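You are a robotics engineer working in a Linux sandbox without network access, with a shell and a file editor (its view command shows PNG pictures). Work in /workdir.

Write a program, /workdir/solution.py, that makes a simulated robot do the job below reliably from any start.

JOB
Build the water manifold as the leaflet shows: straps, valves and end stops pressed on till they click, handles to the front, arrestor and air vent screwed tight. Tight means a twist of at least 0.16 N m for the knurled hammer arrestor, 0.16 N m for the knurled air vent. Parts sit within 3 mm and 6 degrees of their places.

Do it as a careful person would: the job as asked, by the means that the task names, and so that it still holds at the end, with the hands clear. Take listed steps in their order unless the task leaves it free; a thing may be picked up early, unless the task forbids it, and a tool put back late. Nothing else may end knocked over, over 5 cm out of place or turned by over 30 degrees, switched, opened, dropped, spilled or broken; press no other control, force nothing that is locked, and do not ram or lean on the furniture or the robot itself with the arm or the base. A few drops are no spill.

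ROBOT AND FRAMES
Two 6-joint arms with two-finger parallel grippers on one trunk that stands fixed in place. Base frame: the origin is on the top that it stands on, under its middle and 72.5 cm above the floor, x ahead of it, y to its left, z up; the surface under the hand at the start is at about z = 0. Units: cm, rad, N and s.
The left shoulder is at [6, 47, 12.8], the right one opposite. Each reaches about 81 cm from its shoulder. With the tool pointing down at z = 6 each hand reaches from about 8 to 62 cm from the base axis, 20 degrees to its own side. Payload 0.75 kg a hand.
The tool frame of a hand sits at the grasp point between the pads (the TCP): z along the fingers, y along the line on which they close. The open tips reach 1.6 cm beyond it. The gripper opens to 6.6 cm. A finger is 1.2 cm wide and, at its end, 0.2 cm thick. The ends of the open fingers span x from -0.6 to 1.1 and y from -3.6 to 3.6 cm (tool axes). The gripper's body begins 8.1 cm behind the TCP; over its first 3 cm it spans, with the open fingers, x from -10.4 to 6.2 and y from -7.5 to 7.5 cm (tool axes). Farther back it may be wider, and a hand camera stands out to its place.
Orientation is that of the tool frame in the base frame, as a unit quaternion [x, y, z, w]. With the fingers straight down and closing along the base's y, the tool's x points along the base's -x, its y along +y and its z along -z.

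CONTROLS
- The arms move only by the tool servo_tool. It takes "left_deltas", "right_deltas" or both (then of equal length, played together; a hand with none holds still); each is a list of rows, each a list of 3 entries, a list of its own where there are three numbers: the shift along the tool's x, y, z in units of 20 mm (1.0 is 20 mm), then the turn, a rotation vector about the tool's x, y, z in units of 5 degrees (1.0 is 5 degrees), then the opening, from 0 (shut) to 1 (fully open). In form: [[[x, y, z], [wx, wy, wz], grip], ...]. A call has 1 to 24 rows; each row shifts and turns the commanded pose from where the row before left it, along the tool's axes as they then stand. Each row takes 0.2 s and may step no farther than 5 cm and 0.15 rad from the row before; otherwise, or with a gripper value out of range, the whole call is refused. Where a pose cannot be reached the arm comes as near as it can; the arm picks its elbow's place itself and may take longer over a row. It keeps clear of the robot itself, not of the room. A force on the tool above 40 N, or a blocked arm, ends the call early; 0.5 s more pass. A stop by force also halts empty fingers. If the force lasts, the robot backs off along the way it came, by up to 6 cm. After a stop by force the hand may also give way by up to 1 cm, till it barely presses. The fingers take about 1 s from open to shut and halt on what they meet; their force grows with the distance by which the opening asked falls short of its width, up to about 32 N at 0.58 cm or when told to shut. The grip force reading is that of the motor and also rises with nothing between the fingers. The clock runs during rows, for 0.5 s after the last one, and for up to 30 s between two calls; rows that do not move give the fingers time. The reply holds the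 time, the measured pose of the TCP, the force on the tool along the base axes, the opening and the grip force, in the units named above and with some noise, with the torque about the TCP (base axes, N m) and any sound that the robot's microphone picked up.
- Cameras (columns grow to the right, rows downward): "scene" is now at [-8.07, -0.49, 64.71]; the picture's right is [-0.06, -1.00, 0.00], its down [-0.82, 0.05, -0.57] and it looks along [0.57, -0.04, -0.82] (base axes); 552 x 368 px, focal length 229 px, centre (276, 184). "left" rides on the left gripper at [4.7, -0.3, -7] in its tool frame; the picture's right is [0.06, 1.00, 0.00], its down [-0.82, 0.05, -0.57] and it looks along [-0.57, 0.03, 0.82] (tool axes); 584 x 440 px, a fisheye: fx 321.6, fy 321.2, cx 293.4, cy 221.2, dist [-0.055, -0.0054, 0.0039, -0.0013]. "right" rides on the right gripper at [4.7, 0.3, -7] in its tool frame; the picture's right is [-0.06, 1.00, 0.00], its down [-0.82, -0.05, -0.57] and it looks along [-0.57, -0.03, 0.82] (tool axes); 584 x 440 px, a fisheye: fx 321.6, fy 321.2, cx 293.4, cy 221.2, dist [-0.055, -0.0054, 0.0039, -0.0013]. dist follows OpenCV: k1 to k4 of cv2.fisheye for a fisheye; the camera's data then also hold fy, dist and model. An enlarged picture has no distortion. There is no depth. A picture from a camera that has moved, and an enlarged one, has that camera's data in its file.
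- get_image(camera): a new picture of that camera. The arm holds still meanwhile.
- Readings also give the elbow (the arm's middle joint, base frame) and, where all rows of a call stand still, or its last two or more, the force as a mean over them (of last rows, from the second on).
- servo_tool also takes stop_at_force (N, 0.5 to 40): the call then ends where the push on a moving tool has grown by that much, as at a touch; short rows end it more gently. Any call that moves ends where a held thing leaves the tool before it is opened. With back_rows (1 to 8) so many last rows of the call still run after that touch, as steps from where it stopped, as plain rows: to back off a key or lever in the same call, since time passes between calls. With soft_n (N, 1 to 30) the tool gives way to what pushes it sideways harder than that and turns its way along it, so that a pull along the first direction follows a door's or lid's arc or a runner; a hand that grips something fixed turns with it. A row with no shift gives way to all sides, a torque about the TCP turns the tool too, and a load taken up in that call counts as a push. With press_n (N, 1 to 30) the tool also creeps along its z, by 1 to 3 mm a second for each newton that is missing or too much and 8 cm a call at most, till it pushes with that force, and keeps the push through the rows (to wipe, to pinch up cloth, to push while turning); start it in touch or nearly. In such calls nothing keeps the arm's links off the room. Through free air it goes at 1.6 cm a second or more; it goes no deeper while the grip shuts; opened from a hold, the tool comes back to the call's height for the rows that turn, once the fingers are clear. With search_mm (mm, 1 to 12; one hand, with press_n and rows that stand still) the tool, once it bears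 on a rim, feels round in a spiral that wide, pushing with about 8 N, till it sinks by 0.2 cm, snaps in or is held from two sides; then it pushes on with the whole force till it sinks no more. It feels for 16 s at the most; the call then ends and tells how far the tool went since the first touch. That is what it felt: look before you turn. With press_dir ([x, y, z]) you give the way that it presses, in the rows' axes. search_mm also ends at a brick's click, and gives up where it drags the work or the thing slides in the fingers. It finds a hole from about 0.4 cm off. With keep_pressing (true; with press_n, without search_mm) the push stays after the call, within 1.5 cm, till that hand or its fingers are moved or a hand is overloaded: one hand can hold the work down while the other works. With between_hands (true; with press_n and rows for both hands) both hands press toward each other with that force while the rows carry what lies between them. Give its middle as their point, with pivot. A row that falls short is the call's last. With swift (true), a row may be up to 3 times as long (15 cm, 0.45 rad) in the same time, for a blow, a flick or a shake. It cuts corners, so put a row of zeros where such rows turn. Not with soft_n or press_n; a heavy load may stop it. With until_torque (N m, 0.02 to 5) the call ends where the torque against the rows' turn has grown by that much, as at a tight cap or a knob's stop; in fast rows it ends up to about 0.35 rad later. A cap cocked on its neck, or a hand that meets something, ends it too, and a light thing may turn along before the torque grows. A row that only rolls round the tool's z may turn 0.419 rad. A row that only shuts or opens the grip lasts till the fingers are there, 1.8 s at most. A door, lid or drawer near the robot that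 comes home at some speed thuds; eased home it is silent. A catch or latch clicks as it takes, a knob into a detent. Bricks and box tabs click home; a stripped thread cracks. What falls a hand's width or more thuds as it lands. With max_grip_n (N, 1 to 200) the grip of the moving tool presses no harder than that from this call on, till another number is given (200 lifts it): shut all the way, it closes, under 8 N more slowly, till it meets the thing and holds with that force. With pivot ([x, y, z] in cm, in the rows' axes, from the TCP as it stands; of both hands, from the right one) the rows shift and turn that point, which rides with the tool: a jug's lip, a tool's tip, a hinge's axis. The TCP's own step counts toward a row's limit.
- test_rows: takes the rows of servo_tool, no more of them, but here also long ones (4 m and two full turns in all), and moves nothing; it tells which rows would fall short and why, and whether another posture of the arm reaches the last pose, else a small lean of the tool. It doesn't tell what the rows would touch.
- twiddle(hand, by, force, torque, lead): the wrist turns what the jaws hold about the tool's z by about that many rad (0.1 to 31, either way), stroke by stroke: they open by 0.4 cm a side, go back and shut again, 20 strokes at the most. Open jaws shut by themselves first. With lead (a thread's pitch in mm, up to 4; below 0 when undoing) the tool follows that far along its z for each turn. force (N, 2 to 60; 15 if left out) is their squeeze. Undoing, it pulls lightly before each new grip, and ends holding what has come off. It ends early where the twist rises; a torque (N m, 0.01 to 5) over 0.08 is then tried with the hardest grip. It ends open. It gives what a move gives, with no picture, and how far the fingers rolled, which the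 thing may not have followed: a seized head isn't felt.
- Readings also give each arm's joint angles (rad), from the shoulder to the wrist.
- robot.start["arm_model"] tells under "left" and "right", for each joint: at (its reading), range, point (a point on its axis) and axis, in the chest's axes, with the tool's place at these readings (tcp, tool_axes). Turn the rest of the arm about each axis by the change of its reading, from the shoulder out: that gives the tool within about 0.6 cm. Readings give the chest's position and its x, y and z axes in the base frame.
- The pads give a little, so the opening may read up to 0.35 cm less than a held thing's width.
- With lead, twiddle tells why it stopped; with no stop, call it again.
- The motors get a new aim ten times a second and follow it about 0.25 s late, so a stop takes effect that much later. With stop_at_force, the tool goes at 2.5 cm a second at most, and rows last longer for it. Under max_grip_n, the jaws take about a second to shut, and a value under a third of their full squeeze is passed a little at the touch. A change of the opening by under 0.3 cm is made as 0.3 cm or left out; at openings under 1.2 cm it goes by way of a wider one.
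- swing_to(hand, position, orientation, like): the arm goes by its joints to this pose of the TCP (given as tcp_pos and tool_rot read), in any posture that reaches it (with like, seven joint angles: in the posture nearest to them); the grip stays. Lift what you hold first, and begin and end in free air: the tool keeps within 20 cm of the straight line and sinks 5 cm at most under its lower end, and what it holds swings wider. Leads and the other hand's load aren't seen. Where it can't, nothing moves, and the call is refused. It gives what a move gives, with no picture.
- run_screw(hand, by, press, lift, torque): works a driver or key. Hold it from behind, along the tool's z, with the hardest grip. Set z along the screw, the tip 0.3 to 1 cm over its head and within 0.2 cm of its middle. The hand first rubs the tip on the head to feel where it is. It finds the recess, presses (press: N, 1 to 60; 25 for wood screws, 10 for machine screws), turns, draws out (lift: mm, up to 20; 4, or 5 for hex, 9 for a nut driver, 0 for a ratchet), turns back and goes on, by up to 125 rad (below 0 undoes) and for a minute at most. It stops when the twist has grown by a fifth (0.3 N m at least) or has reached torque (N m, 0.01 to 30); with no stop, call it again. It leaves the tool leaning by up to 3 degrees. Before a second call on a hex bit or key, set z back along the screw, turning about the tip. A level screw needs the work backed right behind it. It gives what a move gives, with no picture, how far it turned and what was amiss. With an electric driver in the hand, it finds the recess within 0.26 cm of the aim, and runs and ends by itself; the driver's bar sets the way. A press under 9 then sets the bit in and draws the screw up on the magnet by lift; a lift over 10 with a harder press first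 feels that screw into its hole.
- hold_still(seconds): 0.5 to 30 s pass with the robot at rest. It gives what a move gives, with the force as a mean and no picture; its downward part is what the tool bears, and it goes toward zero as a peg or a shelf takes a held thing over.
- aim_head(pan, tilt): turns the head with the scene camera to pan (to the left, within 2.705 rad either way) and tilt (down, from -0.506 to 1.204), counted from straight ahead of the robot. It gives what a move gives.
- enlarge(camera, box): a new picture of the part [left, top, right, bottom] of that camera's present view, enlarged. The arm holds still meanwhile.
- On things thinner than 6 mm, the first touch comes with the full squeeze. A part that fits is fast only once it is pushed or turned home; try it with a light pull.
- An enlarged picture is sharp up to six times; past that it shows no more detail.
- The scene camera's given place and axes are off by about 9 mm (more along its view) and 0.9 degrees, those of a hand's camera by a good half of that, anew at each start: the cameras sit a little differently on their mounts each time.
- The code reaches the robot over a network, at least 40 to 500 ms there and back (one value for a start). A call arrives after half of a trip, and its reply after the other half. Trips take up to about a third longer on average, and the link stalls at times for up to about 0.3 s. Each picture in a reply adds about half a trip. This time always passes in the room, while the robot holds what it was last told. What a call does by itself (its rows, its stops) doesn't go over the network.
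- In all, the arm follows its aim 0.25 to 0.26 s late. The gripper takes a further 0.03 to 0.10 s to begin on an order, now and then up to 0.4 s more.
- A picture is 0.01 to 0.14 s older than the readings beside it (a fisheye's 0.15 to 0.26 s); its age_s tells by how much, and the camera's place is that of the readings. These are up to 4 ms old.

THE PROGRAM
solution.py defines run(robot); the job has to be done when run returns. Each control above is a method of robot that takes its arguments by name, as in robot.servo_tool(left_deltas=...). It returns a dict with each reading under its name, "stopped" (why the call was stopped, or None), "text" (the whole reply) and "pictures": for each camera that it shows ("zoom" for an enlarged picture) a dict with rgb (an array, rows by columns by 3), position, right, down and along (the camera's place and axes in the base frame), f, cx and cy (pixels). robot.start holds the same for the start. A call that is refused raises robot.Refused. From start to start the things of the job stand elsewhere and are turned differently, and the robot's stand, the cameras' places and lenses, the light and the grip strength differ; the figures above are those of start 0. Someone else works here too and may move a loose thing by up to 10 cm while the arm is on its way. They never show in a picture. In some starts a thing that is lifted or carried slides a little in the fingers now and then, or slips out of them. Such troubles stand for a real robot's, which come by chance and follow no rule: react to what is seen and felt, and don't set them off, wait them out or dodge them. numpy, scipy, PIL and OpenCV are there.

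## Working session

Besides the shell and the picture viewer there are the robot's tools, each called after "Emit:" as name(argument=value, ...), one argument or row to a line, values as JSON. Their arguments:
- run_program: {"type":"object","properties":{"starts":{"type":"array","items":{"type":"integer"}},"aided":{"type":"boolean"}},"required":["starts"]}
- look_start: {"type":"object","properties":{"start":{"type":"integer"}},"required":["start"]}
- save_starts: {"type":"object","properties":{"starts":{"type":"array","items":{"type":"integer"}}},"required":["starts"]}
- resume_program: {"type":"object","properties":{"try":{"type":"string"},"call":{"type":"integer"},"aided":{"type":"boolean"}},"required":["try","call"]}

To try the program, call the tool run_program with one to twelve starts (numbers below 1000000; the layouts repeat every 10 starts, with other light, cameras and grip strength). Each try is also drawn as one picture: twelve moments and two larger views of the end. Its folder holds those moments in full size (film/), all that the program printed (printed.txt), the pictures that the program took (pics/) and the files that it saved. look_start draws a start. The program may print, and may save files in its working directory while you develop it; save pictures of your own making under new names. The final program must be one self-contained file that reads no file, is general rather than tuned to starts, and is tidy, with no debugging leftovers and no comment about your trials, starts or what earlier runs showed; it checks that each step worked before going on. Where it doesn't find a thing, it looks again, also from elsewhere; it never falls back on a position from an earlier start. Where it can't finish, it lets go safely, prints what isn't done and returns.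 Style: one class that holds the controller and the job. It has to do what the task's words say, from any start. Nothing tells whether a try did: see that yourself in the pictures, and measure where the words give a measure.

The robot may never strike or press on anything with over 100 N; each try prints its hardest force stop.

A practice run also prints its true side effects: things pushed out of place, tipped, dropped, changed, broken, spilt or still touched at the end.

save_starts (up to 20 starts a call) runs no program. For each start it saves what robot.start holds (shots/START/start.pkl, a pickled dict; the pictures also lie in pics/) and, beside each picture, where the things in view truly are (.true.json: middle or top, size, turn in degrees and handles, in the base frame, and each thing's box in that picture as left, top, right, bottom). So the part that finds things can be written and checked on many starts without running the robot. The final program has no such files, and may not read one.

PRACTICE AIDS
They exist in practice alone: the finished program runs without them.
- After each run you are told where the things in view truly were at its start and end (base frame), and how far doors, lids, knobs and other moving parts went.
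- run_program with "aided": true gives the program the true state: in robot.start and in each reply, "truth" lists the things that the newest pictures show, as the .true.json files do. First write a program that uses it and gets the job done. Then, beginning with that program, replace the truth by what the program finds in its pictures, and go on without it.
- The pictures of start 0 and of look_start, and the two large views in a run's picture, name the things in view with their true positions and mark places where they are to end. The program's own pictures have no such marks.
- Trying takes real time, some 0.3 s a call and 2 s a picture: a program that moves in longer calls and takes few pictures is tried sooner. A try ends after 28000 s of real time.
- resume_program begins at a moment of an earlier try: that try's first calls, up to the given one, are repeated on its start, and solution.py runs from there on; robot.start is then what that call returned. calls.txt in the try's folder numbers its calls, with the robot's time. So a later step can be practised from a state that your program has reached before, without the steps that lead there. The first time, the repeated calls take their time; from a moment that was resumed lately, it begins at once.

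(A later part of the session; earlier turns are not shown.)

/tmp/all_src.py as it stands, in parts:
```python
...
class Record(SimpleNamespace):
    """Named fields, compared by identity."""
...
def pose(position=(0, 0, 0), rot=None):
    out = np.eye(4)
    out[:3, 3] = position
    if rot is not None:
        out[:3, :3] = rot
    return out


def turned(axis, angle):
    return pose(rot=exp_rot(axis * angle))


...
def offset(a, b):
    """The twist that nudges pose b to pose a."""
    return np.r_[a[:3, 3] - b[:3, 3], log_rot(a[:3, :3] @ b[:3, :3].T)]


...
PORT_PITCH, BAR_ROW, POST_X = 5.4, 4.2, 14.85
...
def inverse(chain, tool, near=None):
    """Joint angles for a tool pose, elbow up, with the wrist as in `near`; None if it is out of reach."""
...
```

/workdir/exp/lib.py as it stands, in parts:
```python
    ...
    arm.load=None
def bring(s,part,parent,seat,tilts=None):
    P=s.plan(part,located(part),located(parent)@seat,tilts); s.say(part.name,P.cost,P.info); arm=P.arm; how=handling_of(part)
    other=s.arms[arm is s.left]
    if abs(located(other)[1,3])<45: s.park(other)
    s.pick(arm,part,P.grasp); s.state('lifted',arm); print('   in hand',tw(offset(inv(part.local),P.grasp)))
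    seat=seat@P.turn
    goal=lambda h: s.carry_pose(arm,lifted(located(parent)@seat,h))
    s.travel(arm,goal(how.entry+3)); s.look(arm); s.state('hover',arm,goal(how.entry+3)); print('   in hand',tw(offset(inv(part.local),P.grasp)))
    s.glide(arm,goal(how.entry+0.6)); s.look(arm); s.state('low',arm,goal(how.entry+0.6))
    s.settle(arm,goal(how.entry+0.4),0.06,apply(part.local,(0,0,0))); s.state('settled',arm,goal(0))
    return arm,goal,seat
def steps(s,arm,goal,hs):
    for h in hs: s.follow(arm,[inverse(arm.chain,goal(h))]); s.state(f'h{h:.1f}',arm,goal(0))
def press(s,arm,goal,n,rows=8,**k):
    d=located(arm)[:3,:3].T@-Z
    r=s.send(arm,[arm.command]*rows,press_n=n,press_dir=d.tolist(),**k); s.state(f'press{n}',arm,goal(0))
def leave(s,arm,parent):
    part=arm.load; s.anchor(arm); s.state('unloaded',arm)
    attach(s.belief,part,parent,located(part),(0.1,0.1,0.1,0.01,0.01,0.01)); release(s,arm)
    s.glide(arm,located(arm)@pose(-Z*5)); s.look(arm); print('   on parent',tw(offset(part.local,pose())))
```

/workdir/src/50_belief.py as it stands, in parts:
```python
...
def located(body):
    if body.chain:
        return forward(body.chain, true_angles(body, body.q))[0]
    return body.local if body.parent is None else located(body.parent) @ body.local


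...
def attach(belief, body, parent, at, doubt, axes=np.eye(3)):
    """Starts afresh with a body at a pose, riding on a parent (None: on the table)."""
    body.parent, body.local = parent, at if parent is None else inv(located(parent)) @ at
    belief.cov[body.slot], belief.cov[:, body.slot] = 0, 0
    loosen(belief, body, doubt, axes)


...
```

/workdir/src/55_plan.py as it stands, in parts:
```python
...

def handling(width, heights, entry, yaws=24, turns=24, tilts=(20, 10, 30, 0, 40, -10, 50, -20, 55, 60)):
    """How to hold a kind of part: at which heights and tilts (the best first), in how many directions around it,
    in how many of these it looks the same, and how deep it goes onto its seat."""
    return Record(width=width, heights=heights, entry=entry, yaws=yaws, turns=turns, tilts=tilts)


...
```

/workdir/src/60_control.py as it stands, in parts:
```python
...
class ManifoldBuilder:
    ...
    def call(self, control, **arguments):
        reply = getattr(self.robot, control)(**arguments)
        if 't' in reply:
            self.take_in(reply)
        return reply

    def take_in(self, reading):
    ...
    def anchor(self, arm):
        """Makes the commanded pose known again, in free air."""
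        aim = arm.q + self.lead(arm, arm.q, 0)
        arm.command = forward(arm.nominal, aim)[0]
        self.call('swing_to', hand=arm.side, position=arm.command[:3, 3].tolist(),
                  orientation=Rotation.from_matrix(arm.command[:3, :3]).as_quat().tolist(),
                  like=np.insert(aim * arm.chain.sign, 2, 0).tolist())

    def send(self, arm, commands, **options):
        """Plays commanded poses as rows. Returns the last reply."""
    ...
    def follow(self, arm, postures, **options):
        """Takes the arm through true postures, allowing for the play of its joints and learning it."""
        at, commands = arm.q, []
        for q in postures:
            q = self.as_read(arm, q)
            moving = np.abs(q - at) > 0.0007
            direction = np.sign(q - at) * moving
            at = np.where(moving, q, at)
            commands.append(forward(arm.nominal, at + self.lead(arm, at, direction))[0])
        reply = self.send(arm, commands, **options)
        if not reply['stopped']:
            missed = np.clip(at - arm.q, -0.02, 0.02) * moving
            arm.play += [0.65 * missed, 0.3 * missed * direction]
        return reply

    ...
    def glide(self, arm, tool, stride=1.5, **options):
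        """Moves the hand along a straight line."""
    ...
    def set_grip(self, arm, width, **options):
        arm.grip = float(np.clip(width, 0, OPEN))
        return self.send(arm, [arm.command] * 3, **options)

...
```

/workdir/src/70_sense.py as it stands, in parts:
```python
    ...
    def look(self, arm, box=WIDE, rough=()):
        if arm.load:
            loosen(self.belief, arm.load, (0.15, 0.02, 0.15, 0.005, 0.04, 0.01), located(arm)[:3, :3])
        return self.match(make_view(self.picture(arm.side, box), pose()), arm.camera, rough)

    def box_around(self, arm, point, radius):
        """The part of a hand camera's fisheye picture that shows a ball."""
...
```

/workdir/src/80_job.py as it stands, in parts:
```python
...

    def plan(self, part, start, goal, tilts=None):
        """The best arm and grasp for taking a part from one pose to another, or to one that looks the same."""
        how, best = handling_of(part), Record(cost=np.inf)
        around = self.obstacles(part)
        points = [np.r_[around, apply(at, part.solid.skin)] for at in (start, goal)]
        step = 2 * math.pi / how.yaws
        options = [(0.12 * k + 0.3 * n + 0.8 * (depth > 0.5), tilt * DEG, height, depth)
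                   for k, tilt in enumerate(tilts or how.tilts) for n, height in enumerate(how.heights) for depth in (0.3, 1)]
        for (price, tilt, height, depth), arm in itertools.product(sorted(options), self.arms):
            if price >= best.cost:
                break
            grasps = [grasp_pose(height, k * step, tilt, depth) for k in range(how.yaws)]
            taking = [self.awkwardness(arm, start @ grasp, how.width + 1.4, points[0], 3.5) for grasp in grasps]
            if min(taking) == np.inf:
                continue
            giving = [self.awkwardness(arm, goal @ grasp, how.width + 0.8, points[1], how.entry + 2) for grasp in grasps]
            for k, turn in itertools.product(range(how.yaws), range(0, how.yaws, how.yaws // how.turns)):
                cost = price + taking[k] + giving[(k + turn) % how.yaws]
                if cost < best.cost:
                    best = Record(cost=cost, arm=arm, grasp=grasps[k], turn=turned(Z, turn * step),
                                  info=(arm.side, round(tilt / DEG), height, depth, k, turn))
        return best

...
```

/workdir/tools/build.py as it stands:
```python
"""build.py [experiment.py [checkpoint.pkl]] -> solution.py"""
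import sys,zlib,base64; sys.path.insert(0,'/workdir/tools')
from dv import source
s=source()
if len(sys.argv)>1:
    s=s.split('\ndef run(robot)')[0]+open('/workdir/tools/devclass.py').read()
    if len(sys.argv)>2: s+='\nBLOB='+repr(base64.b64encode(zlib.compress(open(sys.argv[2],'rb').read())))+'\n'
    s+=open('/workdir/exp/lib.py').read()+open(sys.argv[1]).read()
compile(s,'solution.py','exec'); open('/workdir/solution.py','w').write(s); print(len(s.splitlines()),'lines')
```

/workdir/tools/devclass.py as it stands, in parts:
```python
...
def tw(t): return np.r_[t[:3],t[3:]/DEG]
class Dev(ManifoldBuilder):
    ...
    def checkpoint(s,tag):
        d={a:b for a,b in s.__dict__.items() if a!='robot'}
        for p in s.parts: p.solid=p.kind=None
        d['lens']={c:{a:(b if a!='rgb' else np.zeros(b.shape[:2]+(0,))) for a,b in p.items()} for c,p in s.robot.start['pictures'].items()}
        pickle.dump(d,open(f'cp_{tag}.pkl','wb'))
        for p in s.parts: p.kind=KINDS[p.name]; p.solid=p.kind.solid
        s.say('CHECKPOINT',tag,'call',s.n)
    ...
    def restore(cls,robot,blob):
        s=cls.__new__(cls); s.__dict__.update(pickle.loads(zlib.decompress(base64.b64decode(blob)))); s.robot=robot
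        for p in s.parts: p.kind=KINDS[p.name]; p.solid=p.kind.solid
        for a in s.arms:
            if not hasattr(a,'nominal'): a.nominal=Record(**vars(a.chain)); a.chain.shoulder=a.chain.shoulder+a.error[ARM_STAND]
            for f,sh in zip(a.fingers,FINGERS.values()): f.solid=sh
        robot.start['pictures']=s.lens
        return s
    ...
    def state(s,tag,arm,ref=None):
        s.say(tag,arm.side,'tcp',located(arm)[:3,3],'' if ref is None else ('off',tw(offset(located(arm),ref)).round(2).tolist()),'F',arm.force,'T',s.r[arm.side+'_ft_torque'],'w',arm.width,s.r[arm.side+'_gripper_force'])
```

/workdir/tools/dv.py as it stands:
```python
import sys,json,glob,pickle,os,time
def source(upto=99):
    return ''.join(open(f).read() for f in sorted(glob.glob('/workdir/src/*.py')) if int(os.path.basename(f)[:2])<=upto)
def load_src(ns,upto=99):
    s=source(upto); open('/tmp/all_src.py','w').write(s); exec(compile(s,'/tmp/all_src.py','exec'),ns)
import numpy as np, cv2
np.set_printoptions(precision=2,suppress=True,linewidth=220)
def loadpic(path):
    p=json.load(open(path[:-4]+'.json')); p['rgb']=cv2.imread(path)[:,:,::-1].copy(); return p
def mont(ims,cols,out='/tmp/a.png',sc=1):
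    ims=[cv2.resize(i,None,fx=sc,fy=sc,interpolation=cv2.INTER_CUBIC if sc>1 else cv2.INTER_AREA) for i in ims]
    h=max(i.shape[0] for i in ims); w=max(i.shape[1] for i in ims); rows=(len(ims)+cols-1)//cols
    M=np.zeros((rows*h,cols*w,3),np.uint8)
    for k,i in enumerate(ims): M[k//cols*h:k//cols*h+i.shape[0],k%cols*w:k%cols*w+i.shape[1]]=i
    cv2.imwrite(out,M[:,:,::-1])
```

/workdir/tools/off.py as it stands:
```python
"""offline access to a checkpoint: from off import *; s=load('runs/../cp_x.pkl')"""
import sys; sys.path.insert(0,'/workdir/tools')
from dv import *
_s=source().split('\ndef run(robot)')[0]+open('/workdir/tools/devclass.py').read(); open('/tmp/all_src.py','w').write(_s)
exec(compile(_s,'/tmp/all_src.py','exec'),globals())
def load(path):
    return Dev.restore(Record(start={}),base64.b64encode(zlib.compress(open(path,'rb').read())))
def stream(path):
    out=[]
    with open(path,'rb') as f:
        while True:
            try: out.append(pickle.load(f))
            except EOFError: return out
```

Emit:
resume_program(
  try="017_start0",
  call=163,
  aided=true,
)

```text
start 0: the program ran to its end; ended at 347 s after 17 calls; force stops 0; side effects: none; picture: runs/018_start0/film.png
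truly, at the start (base frame, cm): blue manifold bar middle [51.1, -7.0, 2.4], turned -90.0 degrees; blue pex pipe middle [43.0, 32.7, 4.9], turned -90.0 degrees; blue pex pipe middle [48.0, 32.7, 4.9], turned -90.0 degrees; blue pex pipe middle [53.0, 32.8, 4.9], turned -90.0 degrees; blue pex pipe middle [43.0, 27.7, 4.9], turned -90.0 degrees; red manifold bar middle [44.5, 1.5, 2.4], turned -87.0 degrees; red pex pipe middle [48.0, 27.7, 4.9], turned -90.0 degrees; red pex pipe middle [53.0, 27.8, 4.9], turned -90.0 degrees; blue shut-off valve middle [19.9, 21.1, 3.1], turned -82.0 degrees; blue shut-off valve middle [25.6, 27.8, 3.1], turned -75.0 degrees; blue shut-off valve middle [16.6, 26.7, 3.1], turned -68.0 degrees; blue shut-off valve middle [32.9, 25.1, 3.1], turned -98.0 degrees; knurled hammer arrestor middle [41.7, -25.2, 5.4], turned -74.0 degrees; red shut-off valve middle [17.1, -17.0, 3.1], turned -81.0 degrees; red shut-off valve middle [23.1, -31.4, 3.1], turned -83.0 degrees; brass end stop middle [23.3, -24.1, 1.5], turned -93.0 degrees
truly, at the end (base frame, cm): blue manifold bar middle [36.2, 0.1, 5.4], turned -90.0 degrees; blue pex pipe middle [43.0, 32.7, 4.9], turned -90.0 degrees; blue pex pipe middle [48.0, 32.7, 4.9], turned -90.0 degrees; blue pex pipe middle [53.0, 32.8, 4.9], turned -90.0 degrees; blue pex pipe middle [43.0, 27.7, 4.9], turned -90.0 degrees; red manifold bar middle [27.8, -0.1, 5.4], turned -90.0 degrees; red pex pipe middle [48.0, 27.7, 4.9], turned -90.0 degrees; red pex pipe middle [53.0, 27.8, 4.9], turned -90.0 degrees; blue shut-off valve middle [19.9, 21.1, 3.1], turned -82.0 degrees; blue shut-off valve middle [25.6, 27.8, 3.1], turned -75.0 degrees; blue shut-off valve middle [16.6, 26.7, 3.1], turned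 -68.0 degrees; blue shut-off valve middle [32.9, 25.1, 3.1], turned -98.0 degrees; knurled hammer arrestor middle [41.7, -25.2, 5.4], turned -74.0 degrees; red shut-off valve middle [17.1, -17.0, 3.1], turned -81.0 degrees; red shut-off valve middle [23.1, -31.4, 3.1], turned -83.0 degrees; brass end stop middle [23.3, -24.1, 1.5], turned -93.0 degrees
[165 224s] open right tcp [ 27.68 -10.85  11.1 ]  F [ 0.3  0.9 -0.2] T [-0.04, 0.03, 0.03] w 4.47 0.0
[171 229s] centred right tcp [ 27.41 -11.29  10.69] ('off', [-0.05, 0.01, -0.04, 0.04, -0.04, -0.03]) F [-0.3  0.1  0.5] T [-0.02, 0.02, -0.04] w 4.47 0.0
[ -0.03   0.03   0.7    0.39   0.25 104.77]
[173 260s]   > twiddle  fingers rolled: 7.994 | strokes: 4
[173 260s] tw right tcp [ 27.64 -11.16  10.52] ('off', [0.18, 0.14, -0.2, -1.14, 0.2, -97.34]) F [-1.  -1.8 -0.5] T [-0.04, 0.01, 0.06] w 5.38 0.0
[ -0.05   0.02   0.43  -0.25  -0.38 104.78]
[175 306s]   > twiddle  fingers rolled: 7.994 | strokes: 4
[175 306s] tw right tcp [ 27.54 -11.35   9.56] ('off', [0.08, -0.05, -1.17, -0.91, 0.61, -14.63]) F [-1.5 -1.7 -1.2] T [0.01, 0.04, 0.05] w 6.58 0.1
[ -0.04  -0.     0.21   0.4   -0.14 104.77]
[177 333s]   > twiddle the twist at the wrist rose to the torque asked for fingers rolled: 2.74 | strokes: 4 | stopped: the twist at the wrist rose to the torque asked for
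[177 333s] tw right tcp [ 27.55 -11.29   9.32] ('off', [0.08, 0.01, -1.4, -0.94, 0.6, -9.72]) F [-0.4 -0.6 -0.8] T [-0.01, -0.02, -0.02] w 5.38 0.0
[  0.02  -0.02   0.14   0.71   0.11 104.77]
[179 346s]   > twiddle the twist at the wrist rose to the torque asked for fingers rolled: 0.122 | strokes: 2 | stopped: the twist at the wrist rose to the torque asked for
[179 346s] tw right tcp [ 27.63 -11.35   9.32] ('off', [0.17, -0.05, -1.41, -1.1, 0.41, -21.95]) F [-0.3  0.5  0.5] T [0.01, 0.03, -0.06] w 5.38 0.1
[  0.05  -0.03   0.16   0.6   -0.19 104.77]
134]
left_elbow: [2.29, 46.48, 43.2]
right_tcp_pos: [27.94, -10.87, 9.3]
right_tool_rot: [-0.305, 0.952, -0.008, -0.002]
right_wrist_force: [-0.3, 0.5, 0.5]
right_mean force: [-0.04, 0.13, 0.29]
right_ft_torque: [0.01, 0.03, -0.06]
right_width: 5.38
right_gripper_force: 0.1
right_joint angles: [1.03, 0.295, 0.0, 1.634, -0.009, 1.227, 0.412]
right_elbow: [13.4, -34.6, 39.81]
chest position: [0.0, -0.0, 12.8]
chest axes: [[1.0, 0.0, 0.0], [0.0, 1.0, 0.0], [0.0, 0.0, 1.0]]
head pan, tilt: [-0.002, 1.051]
fingers rolled: 0.122
strokes: 2
stopped: the twist at the wrist rose to the torque asked for
```

```bash
cd /workdir && tail -2 runs/018_start0/calls.txt; cat > exp/e7.py <<'E'
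def run(robot):
    s=Dev.restore(robot,BLOB); s.chatty=False; s.take_in(robot.start)
    arm=s.right; arm.load=None; arm.grip=5.4; s.anchor(arm); s.set_grip(arm,0); 
    for k in range(36):
        s.send(arm,[arm.command@turned(Z,0.02 if k<12 else 0.05)]*3)
        print(k,'roll',round(arm.q[5],3),'cmd',round(inverse(arm.nominal,arm.command)[5],3),'T',s.r['right_ft_torque'],end=' | ')
E
python3 tools/build.py exp/e7.py runs/017_start0/cp_venton.pkl
```

```text
179 346.4 s twiddle
180 346.5 s enlarge
1336 lines
```

Emit:
resume_program(
  try="018_start0",
  call=180,
  aided=true,
)

```text
start 0: the program ran to its end; ended at 392 s after 38 calls; force stops 0; side effects: manifold hot top is still touched; picture: runs/019_start0/film.png
truly, at the start (base frame, cm): blue manifold bar middle [51.1, -7.0, 2.4], turned -90.0 degrees; blue pex pipe middle [43.0, 32.7, 4.9], turned -90.0 degrees; blue pex pipe middle [48.0, 32.7, 4.9], turned -90.0 degrees; blue pex pipe middle [53.0, 32.8, 4.9], turned -90.0 degrees; blue pex pipe middle [43.0, 27.7, 4.9], turned -90.0 degrees; red manifold bar middle [44.5, 1.5, 2.4], turned -87.0 degrees; red pex pipe middle [48.0, 27.7, 4.9], turned -90.0 degrees; red pex pipe middle [53.0, 27.8, 4.9], turned -90.0 degrees; blue shut-off valve middle [19.9, 21.1, 3.1], turned -82.0 degrees; blue shut-off valve middle [25.6, 27.8, 3.1], turned -75.0 degrees; blue shut-off valve middle [16.6, 26.7, 3.1], turned -68.0 degrees; blue shut-off valve middle [32.9, 25.1, 3.1], turned -98.0 degrees; knurled hammer arrestor middle [41.7, -25.2, 5.4], turned -74.0 degrees; red shut-off valve middle [17.1, -17.0, 3.1], turned -81.0 degrees; red shut-off valve middle [23.1, -31.4, 3.1], turned -83.0 degrees; brass end stop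 middle [23.3, -24.1, 1.5], turned -93.0 degrees
truly, at the end (base frame, cm): blue manifold bar middle [36.2, 0.1, 5.4], turned -90.0 degrees; blue pex pipe middle [43.0, 32.7, 4.9], turned -90.0 degrees; blue pex pipe middle [48.0, 32.7, 4.9], turned -90.0 degrees; blue pex pipe middle [53.0, 32.8, 4.9], turned -90.0 degrees; blue pex pipe middle [43.0, 27.7, 4.9], turned -90.0 degrees; red manifold bar middle [27.8, 0.0, 5.4], turned -90.0 degrees; red pex pipe middle [48.0, 27.7, 4.9], turned -90.0 degrees; red pex pipe middle [53.0, 27.8, 4.9], turned -90.0 degrees; blue shut-off valve middle [19.9, 21.1, 3.1], turned -82.0 degrees; blue shut-off valve middle [25.6, 27.8, 3.1], turned -75.0 degrees; blue shut-off valve middle [16.6, 26.7, 3.1], turned -68.0 degrees; blue shut-off valve middle [32.9, 25.1, 3.1], turned -98.0 degrees; knurled hammer arrestor middle [41.7, -25.2, 5.4], turned -74.0 degrees; red shut-off valve middle [17.1, -17.0, 3.1], turned -81.0 degrees; red shut-off valve middle [23.1, -31.4, 3.1], turned -83.0 degrees; brass end stop middle [23.3, -24.1, 1.5], turned -93.0 degrees
0 roll 0.417 cmd 0.436 T [-0.09, -0.06, 0.27] | 1 roll 0.436 cmd 0.456 T [-0.01, 0.15, 0.45] | 2 roll 0.447 cmd 0.476 T [0.02, -0.07, 0.58] | 3 roll 0.464 cmd 0.496 T [0.03, -0.07, 0.69] | 4 roll 0.489 cmd 0.516 T [0.1, 0.1, 0.7] | 5 roll 0.504 cmd 0.536 T [0.01, -0.02, 0.81] | 6 roll 0.52 cmd 0.556 T [0.0, -0.03, 0.81] | 7 roll 0.548 cmd 0.576 T [-0.01, 0.02, 0.73] | 8 roll 0.576 cmd 0.596 T [0.12, 0.07, 0.65] | 9 roll 0.585 cmd 0.616 T [-0.03, -0.06, 0.66] | 10 roll 0.611 cmd 0.636 T [-0.17, 0.07, 0.58] | 11 roll 0.627 cmd 0.656 T [0.04, -0.04, 0.62] | 12 roll 0.684 cmd 0.706 T [0.03, -0.03, 0.59] | 13 roll 0.733 cmd 0.756 T [0.02, -0.01, 0.52] | 14 roll 0.784 cmd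 0.806 T [0.03, -0.04, 0.42] | 15 roll 0.834 cmd 0.856 T [0.1, 0.1, 0.54] | 16 roll 0.878 cmd 0.906 T [-0.02, -0.03, 0.72] | 17 roll 0.923 cmd 0.956 T [0.14, -0.01, 0.82] | 18 roll 0.979 cmd 1.006 T [0.03, 0.0, 0.66] | 19 roll 1.028 cmd 1.056 T [0.06, -0.03, 0.6] | 20 roll 1.079 cmd 1.106 T [0.06, -0.01, 0.56] | 21 roll 1.134 cmd 1.156 T [0.01, -0.05, 0.48] | 22 roll 1.18 cmd 1.206 T [0.03, -0.01, 0.46] | 23 roll 1.234 cmd 1.256 T [0.11, -0.04, 0.62] | 24 roll 1.272 cmd 1.306 T [0.11, -0.01, 0.74] | 25 roll 1.328 cmd 1.356 T [0.06, -0.02, 0.72] | 26 roll 1.377 cmd 1.406 T [0.06, 0.0, 0.65] | 27 roll 1.431 cmd 1.456 T [0.04, 0.01, 0.62] | 28 roll 1.48 cmd 1.506 T [0.07, -0.02, 0.53] | 29 roll 1.543 cmd 1.556 T [0.06, 0.06, 0.33] | 30 roll 1.587 cmd 1.606 T [0.03, -0.02, 0.49] | 31 roll 1.625 cmd 1.656 T [0.07, -0.03, 0.59] | 32 roll 1.674 cmd 1.706 T [0.14, -0.03, 0.81] | 33 roll 1.719 cmd 1.756 T [0.08, -0.03, 0.71] | 34 roll 1.778 cmd 1.806 T [0.02, 0.02, 0.62] | 35 roll 1.831 cmd 1.856 T [0.05, 0.05, 0.57] |
```

```bash
cd /workdir && cat > /tmp/t2.py <<'E'
import sys; sys.path.insert(0,'/workdir/tools')
from off import *
np.set_printoptions(precision=1)
for m in stream('runs/017_start0/moves.pkl'):
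    if m['opt']: continue
    qc=np.array(m['qc']); 
    if np.abs(qc[-1]-qc[0]).max()<1e-6 and m['n']>110: continue
    print(m['n'],m['side'][0],len(qc)-1,(m['load'] or '-')[:3],'dq',np.clip((m['q']-m['q0'])*1e3,-99,99),'e',(qc[-1]-m['q'])*1e3,'lev',m['lev'][1:3]*10)
E
python3 /tmp/t2.py | sed 's/  */ /g'
```

```text
89 r 19 - dq [-99. -99. 99. -89.6 99. 99. ] e [-2.4 -8.7 -5.9 -1.2 1.2 7.4] lev [8.8 9.9]
90 l 10 - dq [-99. 99. 99. 99. -99. -99.] e [ -9.9 0.2 -4.4 4.6 -5.2 -10.5] lev [9.8 8.8]
92 l 6 - dq [ 14.3 99. 29.8 28.2 -99. -24. ] e [ 0.3 -3.4 -2.2 -2.9 -3.2 -3.3] lev [10.2 7.8]
94 l 1 - dq [ 1. -9.4 3.8 -15.7 -3.6 20. ] e [ 1.9 -20.2 -4.4 3. 2.5 -2.2] lev [10.2 7.8]
95 l 1 - dq [ 2.8 2.6 -14.8 13.9 4.3 -8. ] e [ 0.4 -2.4 -19.8 -1.8 -0. -3.9] lev [10.3 7.9]
96 l 1 - dq [ -1.9 0.1 15.2 -11. -3.9 3. ] e [ -9.7 -11.4 -2.4 1.3 -0.7 -1.7] lev [10.2 7.8]
97 l 3 - dq [-5.2 0.2 1.4 2. -3.4 2. ] e [ -4.6 -11.6 -3.8 -0.7 2.7 -3.7] lev [10.2 7.8]
98 l 2 - dq [ 0.5 -0.1 0.1 -1.8 0.2 0. ] e [ -5.1 -11.5 -3.9 1.1 2.6 -3.7] lev [10.2 7.8]
99 l 5 str dq [ -3.3 -79.1 -55.7 -17.1 99. 16. ] e [ -1.3 -22.4 -14.7 0.6 -2.6 4.3] lev [10.2 8.6]
101 l 16 str dq [-99. 99. -99. 54. 99. -99.] e [-4.8 -9.4 3. 1.7 -2. -5.2] lev [13.6 9.8]
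103 l 4 str dq [ 0.9 18.8 64.1 0.5 -75.5 -16. ] e [-5.5 -4.8 -3.9 0.1 0.6 -4.6] lev [13.4 9.5]
105 l 1 str dq [-4.4 7.5 -2.7 2.3 -1.4 0. ] e [ -6.2 -6.6 -18.2 2.1 -2.3 -6.5] lev [13.5 9.5]
106 l 1 str dq [ 1.5 -1.4 -2.8 -2.7 -2.8 -4. ] e [ 3.9 -28.9 -16.3 3. -0.6 -4.3] lev [13.5 9.5]
107 l 1 str dq [ 1.1 -2. 1.7 2.5 1.8 2. ] e [ 4.8 -15.8 -3. 2. 2.3 2.4] lev [13.5 9.5]
108 l 1 str dq [ 0.5 1.3 -0. -0.6 -1.8 0. ] e [ 5.1 -6.2 -9.6 0.7 -0.4 -1. ] lev [13.5 9.5]
109 l 1 str dq [ 0.2 3.1 7.8 0. -11.5 0. ] e [-0.3 -5.1 -5.2 3.3 2.7 -5.9] lev [13.5 9.4]
110 l 1 str dq [ 0.2 6.2 3.8 1. -10.5 0. ] e [-0.2 -5.1 -4.1 4.2 3.4 -9.7] lev [13.5 9.4]
114 l 6 - dq [-18.2 -76.4 -72.4 -10.4 99. 5. ] e [ -5.6 -27.1 -14.5 2.4 -4.4 -2.2] lev [13.2 9.8]
116 l 14 - dq [ 99. -99. -4.4 -99. 99. 99. ] e [ 3. -15.7 -19.2 -1.4 4.8 -1.7] lev [8.7 9.8]
117 r 10 - dq [ 99. 99. 99. -99. -99. 99.] e [ 6.7 -2.6 -1. -3. -2.1 11.1] lev [9.3 8.9]
119 r 6 - dq [-18. 99. 62.1 -24.4 -99. 13. ] e [-2.7 0.4 -3.6 -2.9 -0.4 6.7] lev [9.5 7.7]
121 r 1 - dq [-2.2 9.7 -7. -4.1 7.1 0. ] e [ -3.7 -6.1 -12.5 0. -3.3 1.1] lev [9.5 7.7]
124 r 5 str dq [ 0.4 -74.4 -50.8 21.2 99. -28. ] e [ 0.8 -23. -13.5 4.1 -2.2 -6.8] lev [9.5 8.5]
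126 r 13 str dq [ 99. 99. -99. -13.6 99. 99. ] e [ 3.6 -1.1 -6.4 -3.9 1.8 6.9] lev [13.4 9.9]
128 r 4 str dq [ -0. 39. 45.6 -10. -66.7 16. ] e [ 1.2 -4.6 -3.8 -1.7 -0.3 4.2] lev [13.5 9.6]
130 r 1 str dq [-0.3 -0.2 6.6 1.9 -6.5 0. ] e [ 7.9 -28.7 -1.5 -6.5 -2.1 -1.5] lev [13.4 9.5]
131 r 1 str dq [ 2.9 0.2 12.1 -7.5 -14.7 1. ] e [ 6.8 -4.1 -5.8 -3.8 2.4 5.7] lev [13.4 9.5]
132 r 1 str dq [-3. 8.9 -0.2 3.4 -5.1 0. ] e [-1.3 -6.5 -2.6 -1.5 -2.1 9.4] lev [13.4 9.5]
136 r 6 - dq [ 21.8 -81.2 -63.8 11.2 99. -14. ] e [ 5.8 -22.8 -22.7 -3.7 4.4 8. ] lev [13.2 9.9]
138 r 11 - dq [-99. 26.1 70.4 99. 0.2 -99. ] e [-2.1 -3.6 -2.3 1.9 -2.3 -3.1] lev [12.7 9.2]
140 r 6 - dq [ -1.5 83.9 72.5 5.8 -99. -6. ] e [-4.6 -9.9 5.3 -1.3 -7.6 4.5] lev [12.8 8.5]
142 r 1 - dq [-3.1 -1.7 7.7 -1.6 -4.7 6. ] e [ -3.7 -31.8 5. -1.4 -6.9 5.3] lev [12.7 8.4]
143 r 1 - dq [ 1.4 -11.1 4.3 -2.2 -6.3 -6. ] e [ 4.6 -27.8 -10.2 3.4 -1.5 -4.8] lev [12.7 8.5]
146 r 5 ven dq [ 0.8 -59.9 -49.1 -1.6 99. 0. ] e [ -0.4 -24. -20.7 1.5 -0.6 0.7] lev [12.7 9. ]
148 r 16 ven dq [ 99. 74.3 -99. -3.1 99. 99. ] e [ 1.1 -8.3 -2.1 0.9 -4.9 4. ] lev [14.1 9.8]
150 r 4 ven dq [ 0.8 16.8 60. -3.6 -82.2 -5. ] e [-0.4 -2.7 -8.6 -1.5 -0.4 1.6] lev [14.1 9.6]
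152 r 1 ven dq [-1.2 7.6 -6.2 4.4 -1.1 0. ] e [ -3.8 -5.3 -20.5 0.6 -3.3 5.7] lev [14.2 9.6]
153 r 1 ven dq [-0.1 -0. -0.3 -1.1 -0.2 4. ] e [ 0.6 -27. -1.2 -4.7 -4. 3.2] lev [14.2 9.6]
154 r 1 ven dq [ 0.7 -2.3 11.7 -1.7 -6.5 -7. ] e [ -0.3 -26.9 -7.8 -4.3 1.8 -1.4] lev [14.1 9.6]
155 r 1 ven dq [ -0.8 -0.6 -10.5 -0.4 13. 7. ] e [ 1.3 -15.7 -17. -1.7 -3.7 2.5] lev [14.1 9.6]
156 r 1 ven dq [ 0.2 2.1 0.7 0.1 -9. -6. ] e [ 0.3 -7.3 -2.8 -2.2 -3.7 1.2] lev [14.2 9.6]
157 r 1 ven dq [ 0.3 0.8 5. -4.9 1.6 7. ] e [ 0.1 -29.5 -4.7 2.8 -0.5 1.1] lev [14.1 9.6]
159 r 1 ven dq [ 1. -2.8 5.7 -2. -11.6 0. ] e [ 7.1 -32. 0.5 -3.6 -9.1 4.5] lev [14.1 9.6]
160 r 1 ven dq [ 4. -0.6 17.1 -2. -22.3 0. ] e [ 5.4 -19.7 -5.7 0.4 0.9 6. ] lev [14.1 9.6]
161 r 1 ven dq [-0.2 0.5 -0. -0.1 -0.2 2. ] e [ -4.9 -5.4 -11.1 3.1 0.2 5.7] lev [14.1 9.6]
```

```bash
cd /workdir && python3 - <<'E'
p='src/55_plan.py'; s=open(p).read()
i=s.index("def handling(")
s=s[:i]+'''def handling(width, heights, entry, force, yaws=24, turns=24, depths=(0.3, 1),
             tilts=(20, 10, 30, 0, 40, -10, 50, -20, 55, 60)):
    """How to hold a kind of part (heights, depths and tilts with the best first; the number of directions around
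    it, and in how many of them it looks the same), how deep it goes onto its seat and how hard it is pressed."""
    return Record(**locals())


HANDLING = {'bar': handling(2.56, (2.1,), 1.2, 6, 2, 1, tilts=(0, 10, 20, -10, 30, -20, 40, -30)),
            'strap': handling(2.38, (1.5,), 1.3, 25, 2, 2, tilts=(10, 0, 20, -10, 30, -20, 40)),
            'vent': handling(3.56, (4.6,), 1.4, 6), 'arrestor': handling(2.66, (7.5, 6), 1.4, 6),
            'valve': handling(2.68, (4.4, 5.3, 6), 2.2, 25, turns=1), 'stop': handling(2.66, (1.8, 2.4), 2.2, 25),
            'pipe': handling(1.54, (5.5, 7, 8), 2.2, 25)}
SCREWED = ('vent', 'arrestor')


def handling_of(part):
    return HANDLING[part.name.split()[-1]]
'''
open(p,'w').write(s)
p='src/80_job.py'; s=open(p).read()
s=s.replace("def plan(self, part, start, goal, tilts=None):","def plan(self, part, start, goal, **limits):")
s=s.replace("how, best = handling_of(part), Record(cost=np.inf)","how, best = Record(**{**vars(handling_of(part)), **limits}), Record(cost=np.inf)")
s=s.replace("enumerate(tilts or how.tilts)","enumerate(how.tilts)").replace("for depth in (0.3, 1)]","for depth in how.depths]")
open(p,'w').write(s)
p='src/60_control.py'; s=open(p).read()
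s=s.replace("reply = self.send(arm, commands, **options)\n        if not reply['stopped']:","reply = self.send(arm, commands + commands[-1:], **options)\n        if not reply['stopped']:")
open(p,'w').write(s)
p='exp/lib.py'; s=open(p).read()
s=s.replace("def bring(s,part,parent,seat,tilts=None):","def bring(s,part,parent,seat,**lim):").replace("@seat,tilts)","@seat,**lim)")
open(p,'w').write(s)
E
cat > exp/e8.py <<'E'
def screw(s,arm,parent):
    part=arm.load; s.anchor(arm); attach(s.belief,part,parent,located(part),(0.05,0.05,0.4,0.01,0.01,0.01)); arm.load=None
    for k in range(3):
        r=s.call('twiddle',hand=arm.side,by=31,force=20,torque=0.32,lead=1.8); s.state('tw',arm)
        if r['stopped']: break
    arm.grip=arm.width; s.anchor(arm); s.look(arm); print('   on parent',tw(offset(part.local,pose())))
    s.glide(arm,located(arm)@pose(-Z*5))
def run(robot):
    s=Dev.restore(robot,BLOB); s.chatty=False
    for name,bar in (('vent','red bar'),('arrestor','blue bar')):
        arm,goal,_=bring(s,s.part(name),s.part(bar),pose((2*PORT_PITCH,0,2.55)),tilts=(0,),depths=(0,))
        steps(s,arm,goal,(1.5,1.2))
        press(s,arm,goal,6)
        screw(s,arm,s.part(bar))
    s.checkpoint('screwed')
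    arm,goal,_=bring(s,s.part('blue valve',0),s.part('blue bar'),pose((PORT_PITCH,0,2.55)))
    s.look(arm,s.box_around(arm,located(arm.load)[:3,3],3)); s.state('zoom',arm,goal(0))
    s.checkpoint('valve')
    press(s,arm,goal,25,search_mm=4)
    s.look(arm); s.state('looked',arm,goal(0))
    leave(s,arm,s.part('blue bar'))
E
python3 tools/build.py exp/e8.py runs/017_start0/cp_straps.pkl
```

```text
1353 lines
```

Emit:
resume_program(
  try="017_start0",
  call=137,
  aided=true,
)

```text
start 0: the program ran to its end; ended at 621 s after 88 calls; force stops 0; side effects: none; picture: runs/020_start0/film.png
truly, at the start (base frame, cm): blue manifold bar middle [51.1, -7.0, 2.4], turned -90.0 degrees; blue pex pipe middle [43.0, 32.7, 4.9], turned -90.0 degrees; blue pex pipe middle [48.0, 32.7, 4.9], turned -90.0 degrees; blue pex pipe middle [53.0, 32.8, 4.9], turned -90.0 degrees; blue pex pipe middle [43.0, 27.7, 4.9], turned -90.0 degrees; red manifold bar middle [44.5, 1.5, 2.4], turned -87.0 degrees; red pex pipe middle [48.0, 27.7, 4.9], turned -90.0 degrees; red pex pipe middle [53.0, 27.8, 4.9], turned -90.0 degrees; blue shut-off valve middle [19.9, 21.1, 3.1], turned -82.0 degrees; blue shut-off valve middle [25.6, 27.8, 3.1], turned -75.0 degrees; blue shut-off valve middle [16.6, 26.7, 3.1], turned -68.0 degrees; blue shut-off valve middle [32.9, 25.1, 3.1], turned -98.0 degrees; knurled hammer arrestor middle [41.7, -25.2, 5.4], turned -74.0 degrees; red shut-off valve middle [17.1, -17.0, 3.1], turned -81.0 degrees; red shut-off valve middle [23.1, -31.4, 3.1], turned -83.0 degrees; brass end stop middle [23.3, -24.1, 1.5], turned -93.0 degrees
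truly, at the end (base frame, cm): blue manifold bar middle [37.0, -4.2, 5.4], turned -96.0 degrees; blue pex pipe middle [43.0, 32.7, 4.9], turned -90.0 degrees; blue pex pipe middle [53.0, 32.8, 4.9], turned -90.0 degrees; blue pex pipe middle [43.0, 27.7, 4.9], turned -90.0 degrees; red manifold bar middle [28.5, -3.3, 5.4], turned -96.0 degrees; red pex pipe middle [48.0, 27.7, 4.9], turned -90.0 degrees; red pex pipe middle [53.0, 27.8, 4.9], turned -90.0 degrees; blue shut-off valve middle [19.9, 21.1, 3.1], turned -82.0 degrees; blue shut-off valve middle [25.6, 27.8, 3.1], turned -75.0 degrees; blue shut-off valve middle [16.6, 26.7, 3.1], turned -68.0 degrees; blue shut-off valve middle [32.7, -5.9, 3.2], turned -21.0 degrees; knurled hammer arrestor middle [35.9, -14.9, 11.0], turned -80.0 degrees; red shut-off valve middle [17.1, -17.0, 3.1], turned -81.0 degrees; red shut-off valve middle [23.1, -31.4, 3.1], turned -83.0 degrees; brass end stop middle [23.3, -24.1, 1.5], turned -93.0 degrees; brass end stop middle [32.1, -25.7, 1.5], turned -99.0 degrees
4.1 -0.2] T [-0.05, 0.02, -0.02] w 2.57 32.0
[188 350s] h1.5 right tcp [ 35.92 -11.4   14.37] ('off', [-0.0, -0.03, 1.45, -0.15, 0.03, 0.07]) F [ 3.3  3.3 -0.9] T [-0.07, 0.01, 0.03] w 2.57 32.1
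[189 351s] h1.2 right tcp [ 35.88 -11.4   14.11] ('off', [-0.04, -0.03, 1.19, -0.07, 0.1, -0.13]) F [ 2.4  2.2 -0.2] T [-0.06, 0.0, 0.07] w 2.57 31.9
[190 354s] press6 right tcp [ 35.9  -11.41  13.68] ('off', [-0.02, -0.04, 0.76, 0.45, -0.31, -0.29]) F [1.  1.2 4.8] T [-0.11, -0.05, 0.06] w 2.57 31.9
[192 432s]   > twiddle  fingers rolled: 11.205 | strokes: 5
[192 432s] tw right tcp [ 35.92 -11.8   10.8 ]  F [ 1.2  2.2 -0.2] T [0.04, -0.02, 0.01] w 6.6 0.0
[193 559s]   > twiddle the grip shut on nothing fingers rolled: 11.414 | strokes: 4 | stopped: the grip shut on nothing
[193 559s] tw right tcp [34.38 -9.94  9.83]  F [0.5 1.6 1.3] T [-0.06, -0.03, -0.02] w 1.27 32.3
   on parent [10.78  0.02  3.62  0.64  0.09 89.73]
[196 563s] CHECKPOINT screwed call 196
[196 563s] blue valve 0.9921742086984308 ('left', 20, 5.3, 0.3, 4, 0)
[208 585s] lifted left tcp [33.35 24.69  8.84]  F [ 0.2 -0.9 -3.4] T [-0.03, -0.06, 0.02] w 2.63 32.1
   in hand [-0.09 -0.16  0.02 -0.01 -0.55  0.18]
[210 589s] hover left tcp [35.12 -6.29 16.53] ('off', [-0.83, -0.38, 0.3, -1.64, -1.25, -0.08]) F [ 1.9 -5.4  0.3] T [0.06, 0.01, -0.02] w 2.63 31.5
   in hand [-0.02 -0.04 -0.13 -1.45  0.13  0.28]
[212 591s] low left tcp [35.76 -6.05 13.71] ('off', [-0.23, -0.11, -0.06, -0.3, -0.41, 0.37]) F [-2.   3.9 -1.4] T [-0.05, -0.05, 0.04] w 2.63 31.6
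[218 598s] settled left tcp [35.97 -5.94 13.69] ('off', [-0.02, -0.0, 2.72, -0.07, 0.16, 0.06]) F [-1.4  2.8 -2.3] T [0.03, 0.01, 0.04] w 2.63 31.9
[219 598s] zoom left tcp [35.93 -5.94 13.62] ('off', [0.07, -0.08, 2.51, 1.18, 2.2, 0.38]) F [-1.4  2.8 -2.3] T [0.03, 0.01, 0.04] w 2.63 31.9
[219 598s] CHECKPOINT valve call 219
[220 616s]   > servo_tool  the left tool went since the first touch: [-0.3, 0.09, -0.17]
[220 616s] press25 left tcp [35.77 -5.96 12.87] ('off', [-0.09, -0.1, 1.76, -1.6, -0.04, 0.65]) F [ 2.9 -2.   7.4] T [-0.11, -0.17, -0.05] w 2.63 32.1
[221 616s] looked left tcp [35.71 -5.93 12.67] ('off', [-0.3, 0.0, 1.89, -2.08, -1.35, 0.66]) F [ 2.9 -2.   7.4] T [-0.11, -0.17, -0.05] w 2.63 32.1
[222 618s] unloaded left tcp [35.68 -5.96 12.77]  F [-2.4  5.  -2.3] T [-0.03, -0.02, 0.01] w 2.63 31.6
[223 619s] open left tcp [35.83 -6.06 12.86]  F [ 1.1 -2.8  0.7] T [0.04, 0.05, -0.05] w 3.64 0.2
   on parent [ 5.67 -0.21  4.56  1.39 -2.01  0.64]
```

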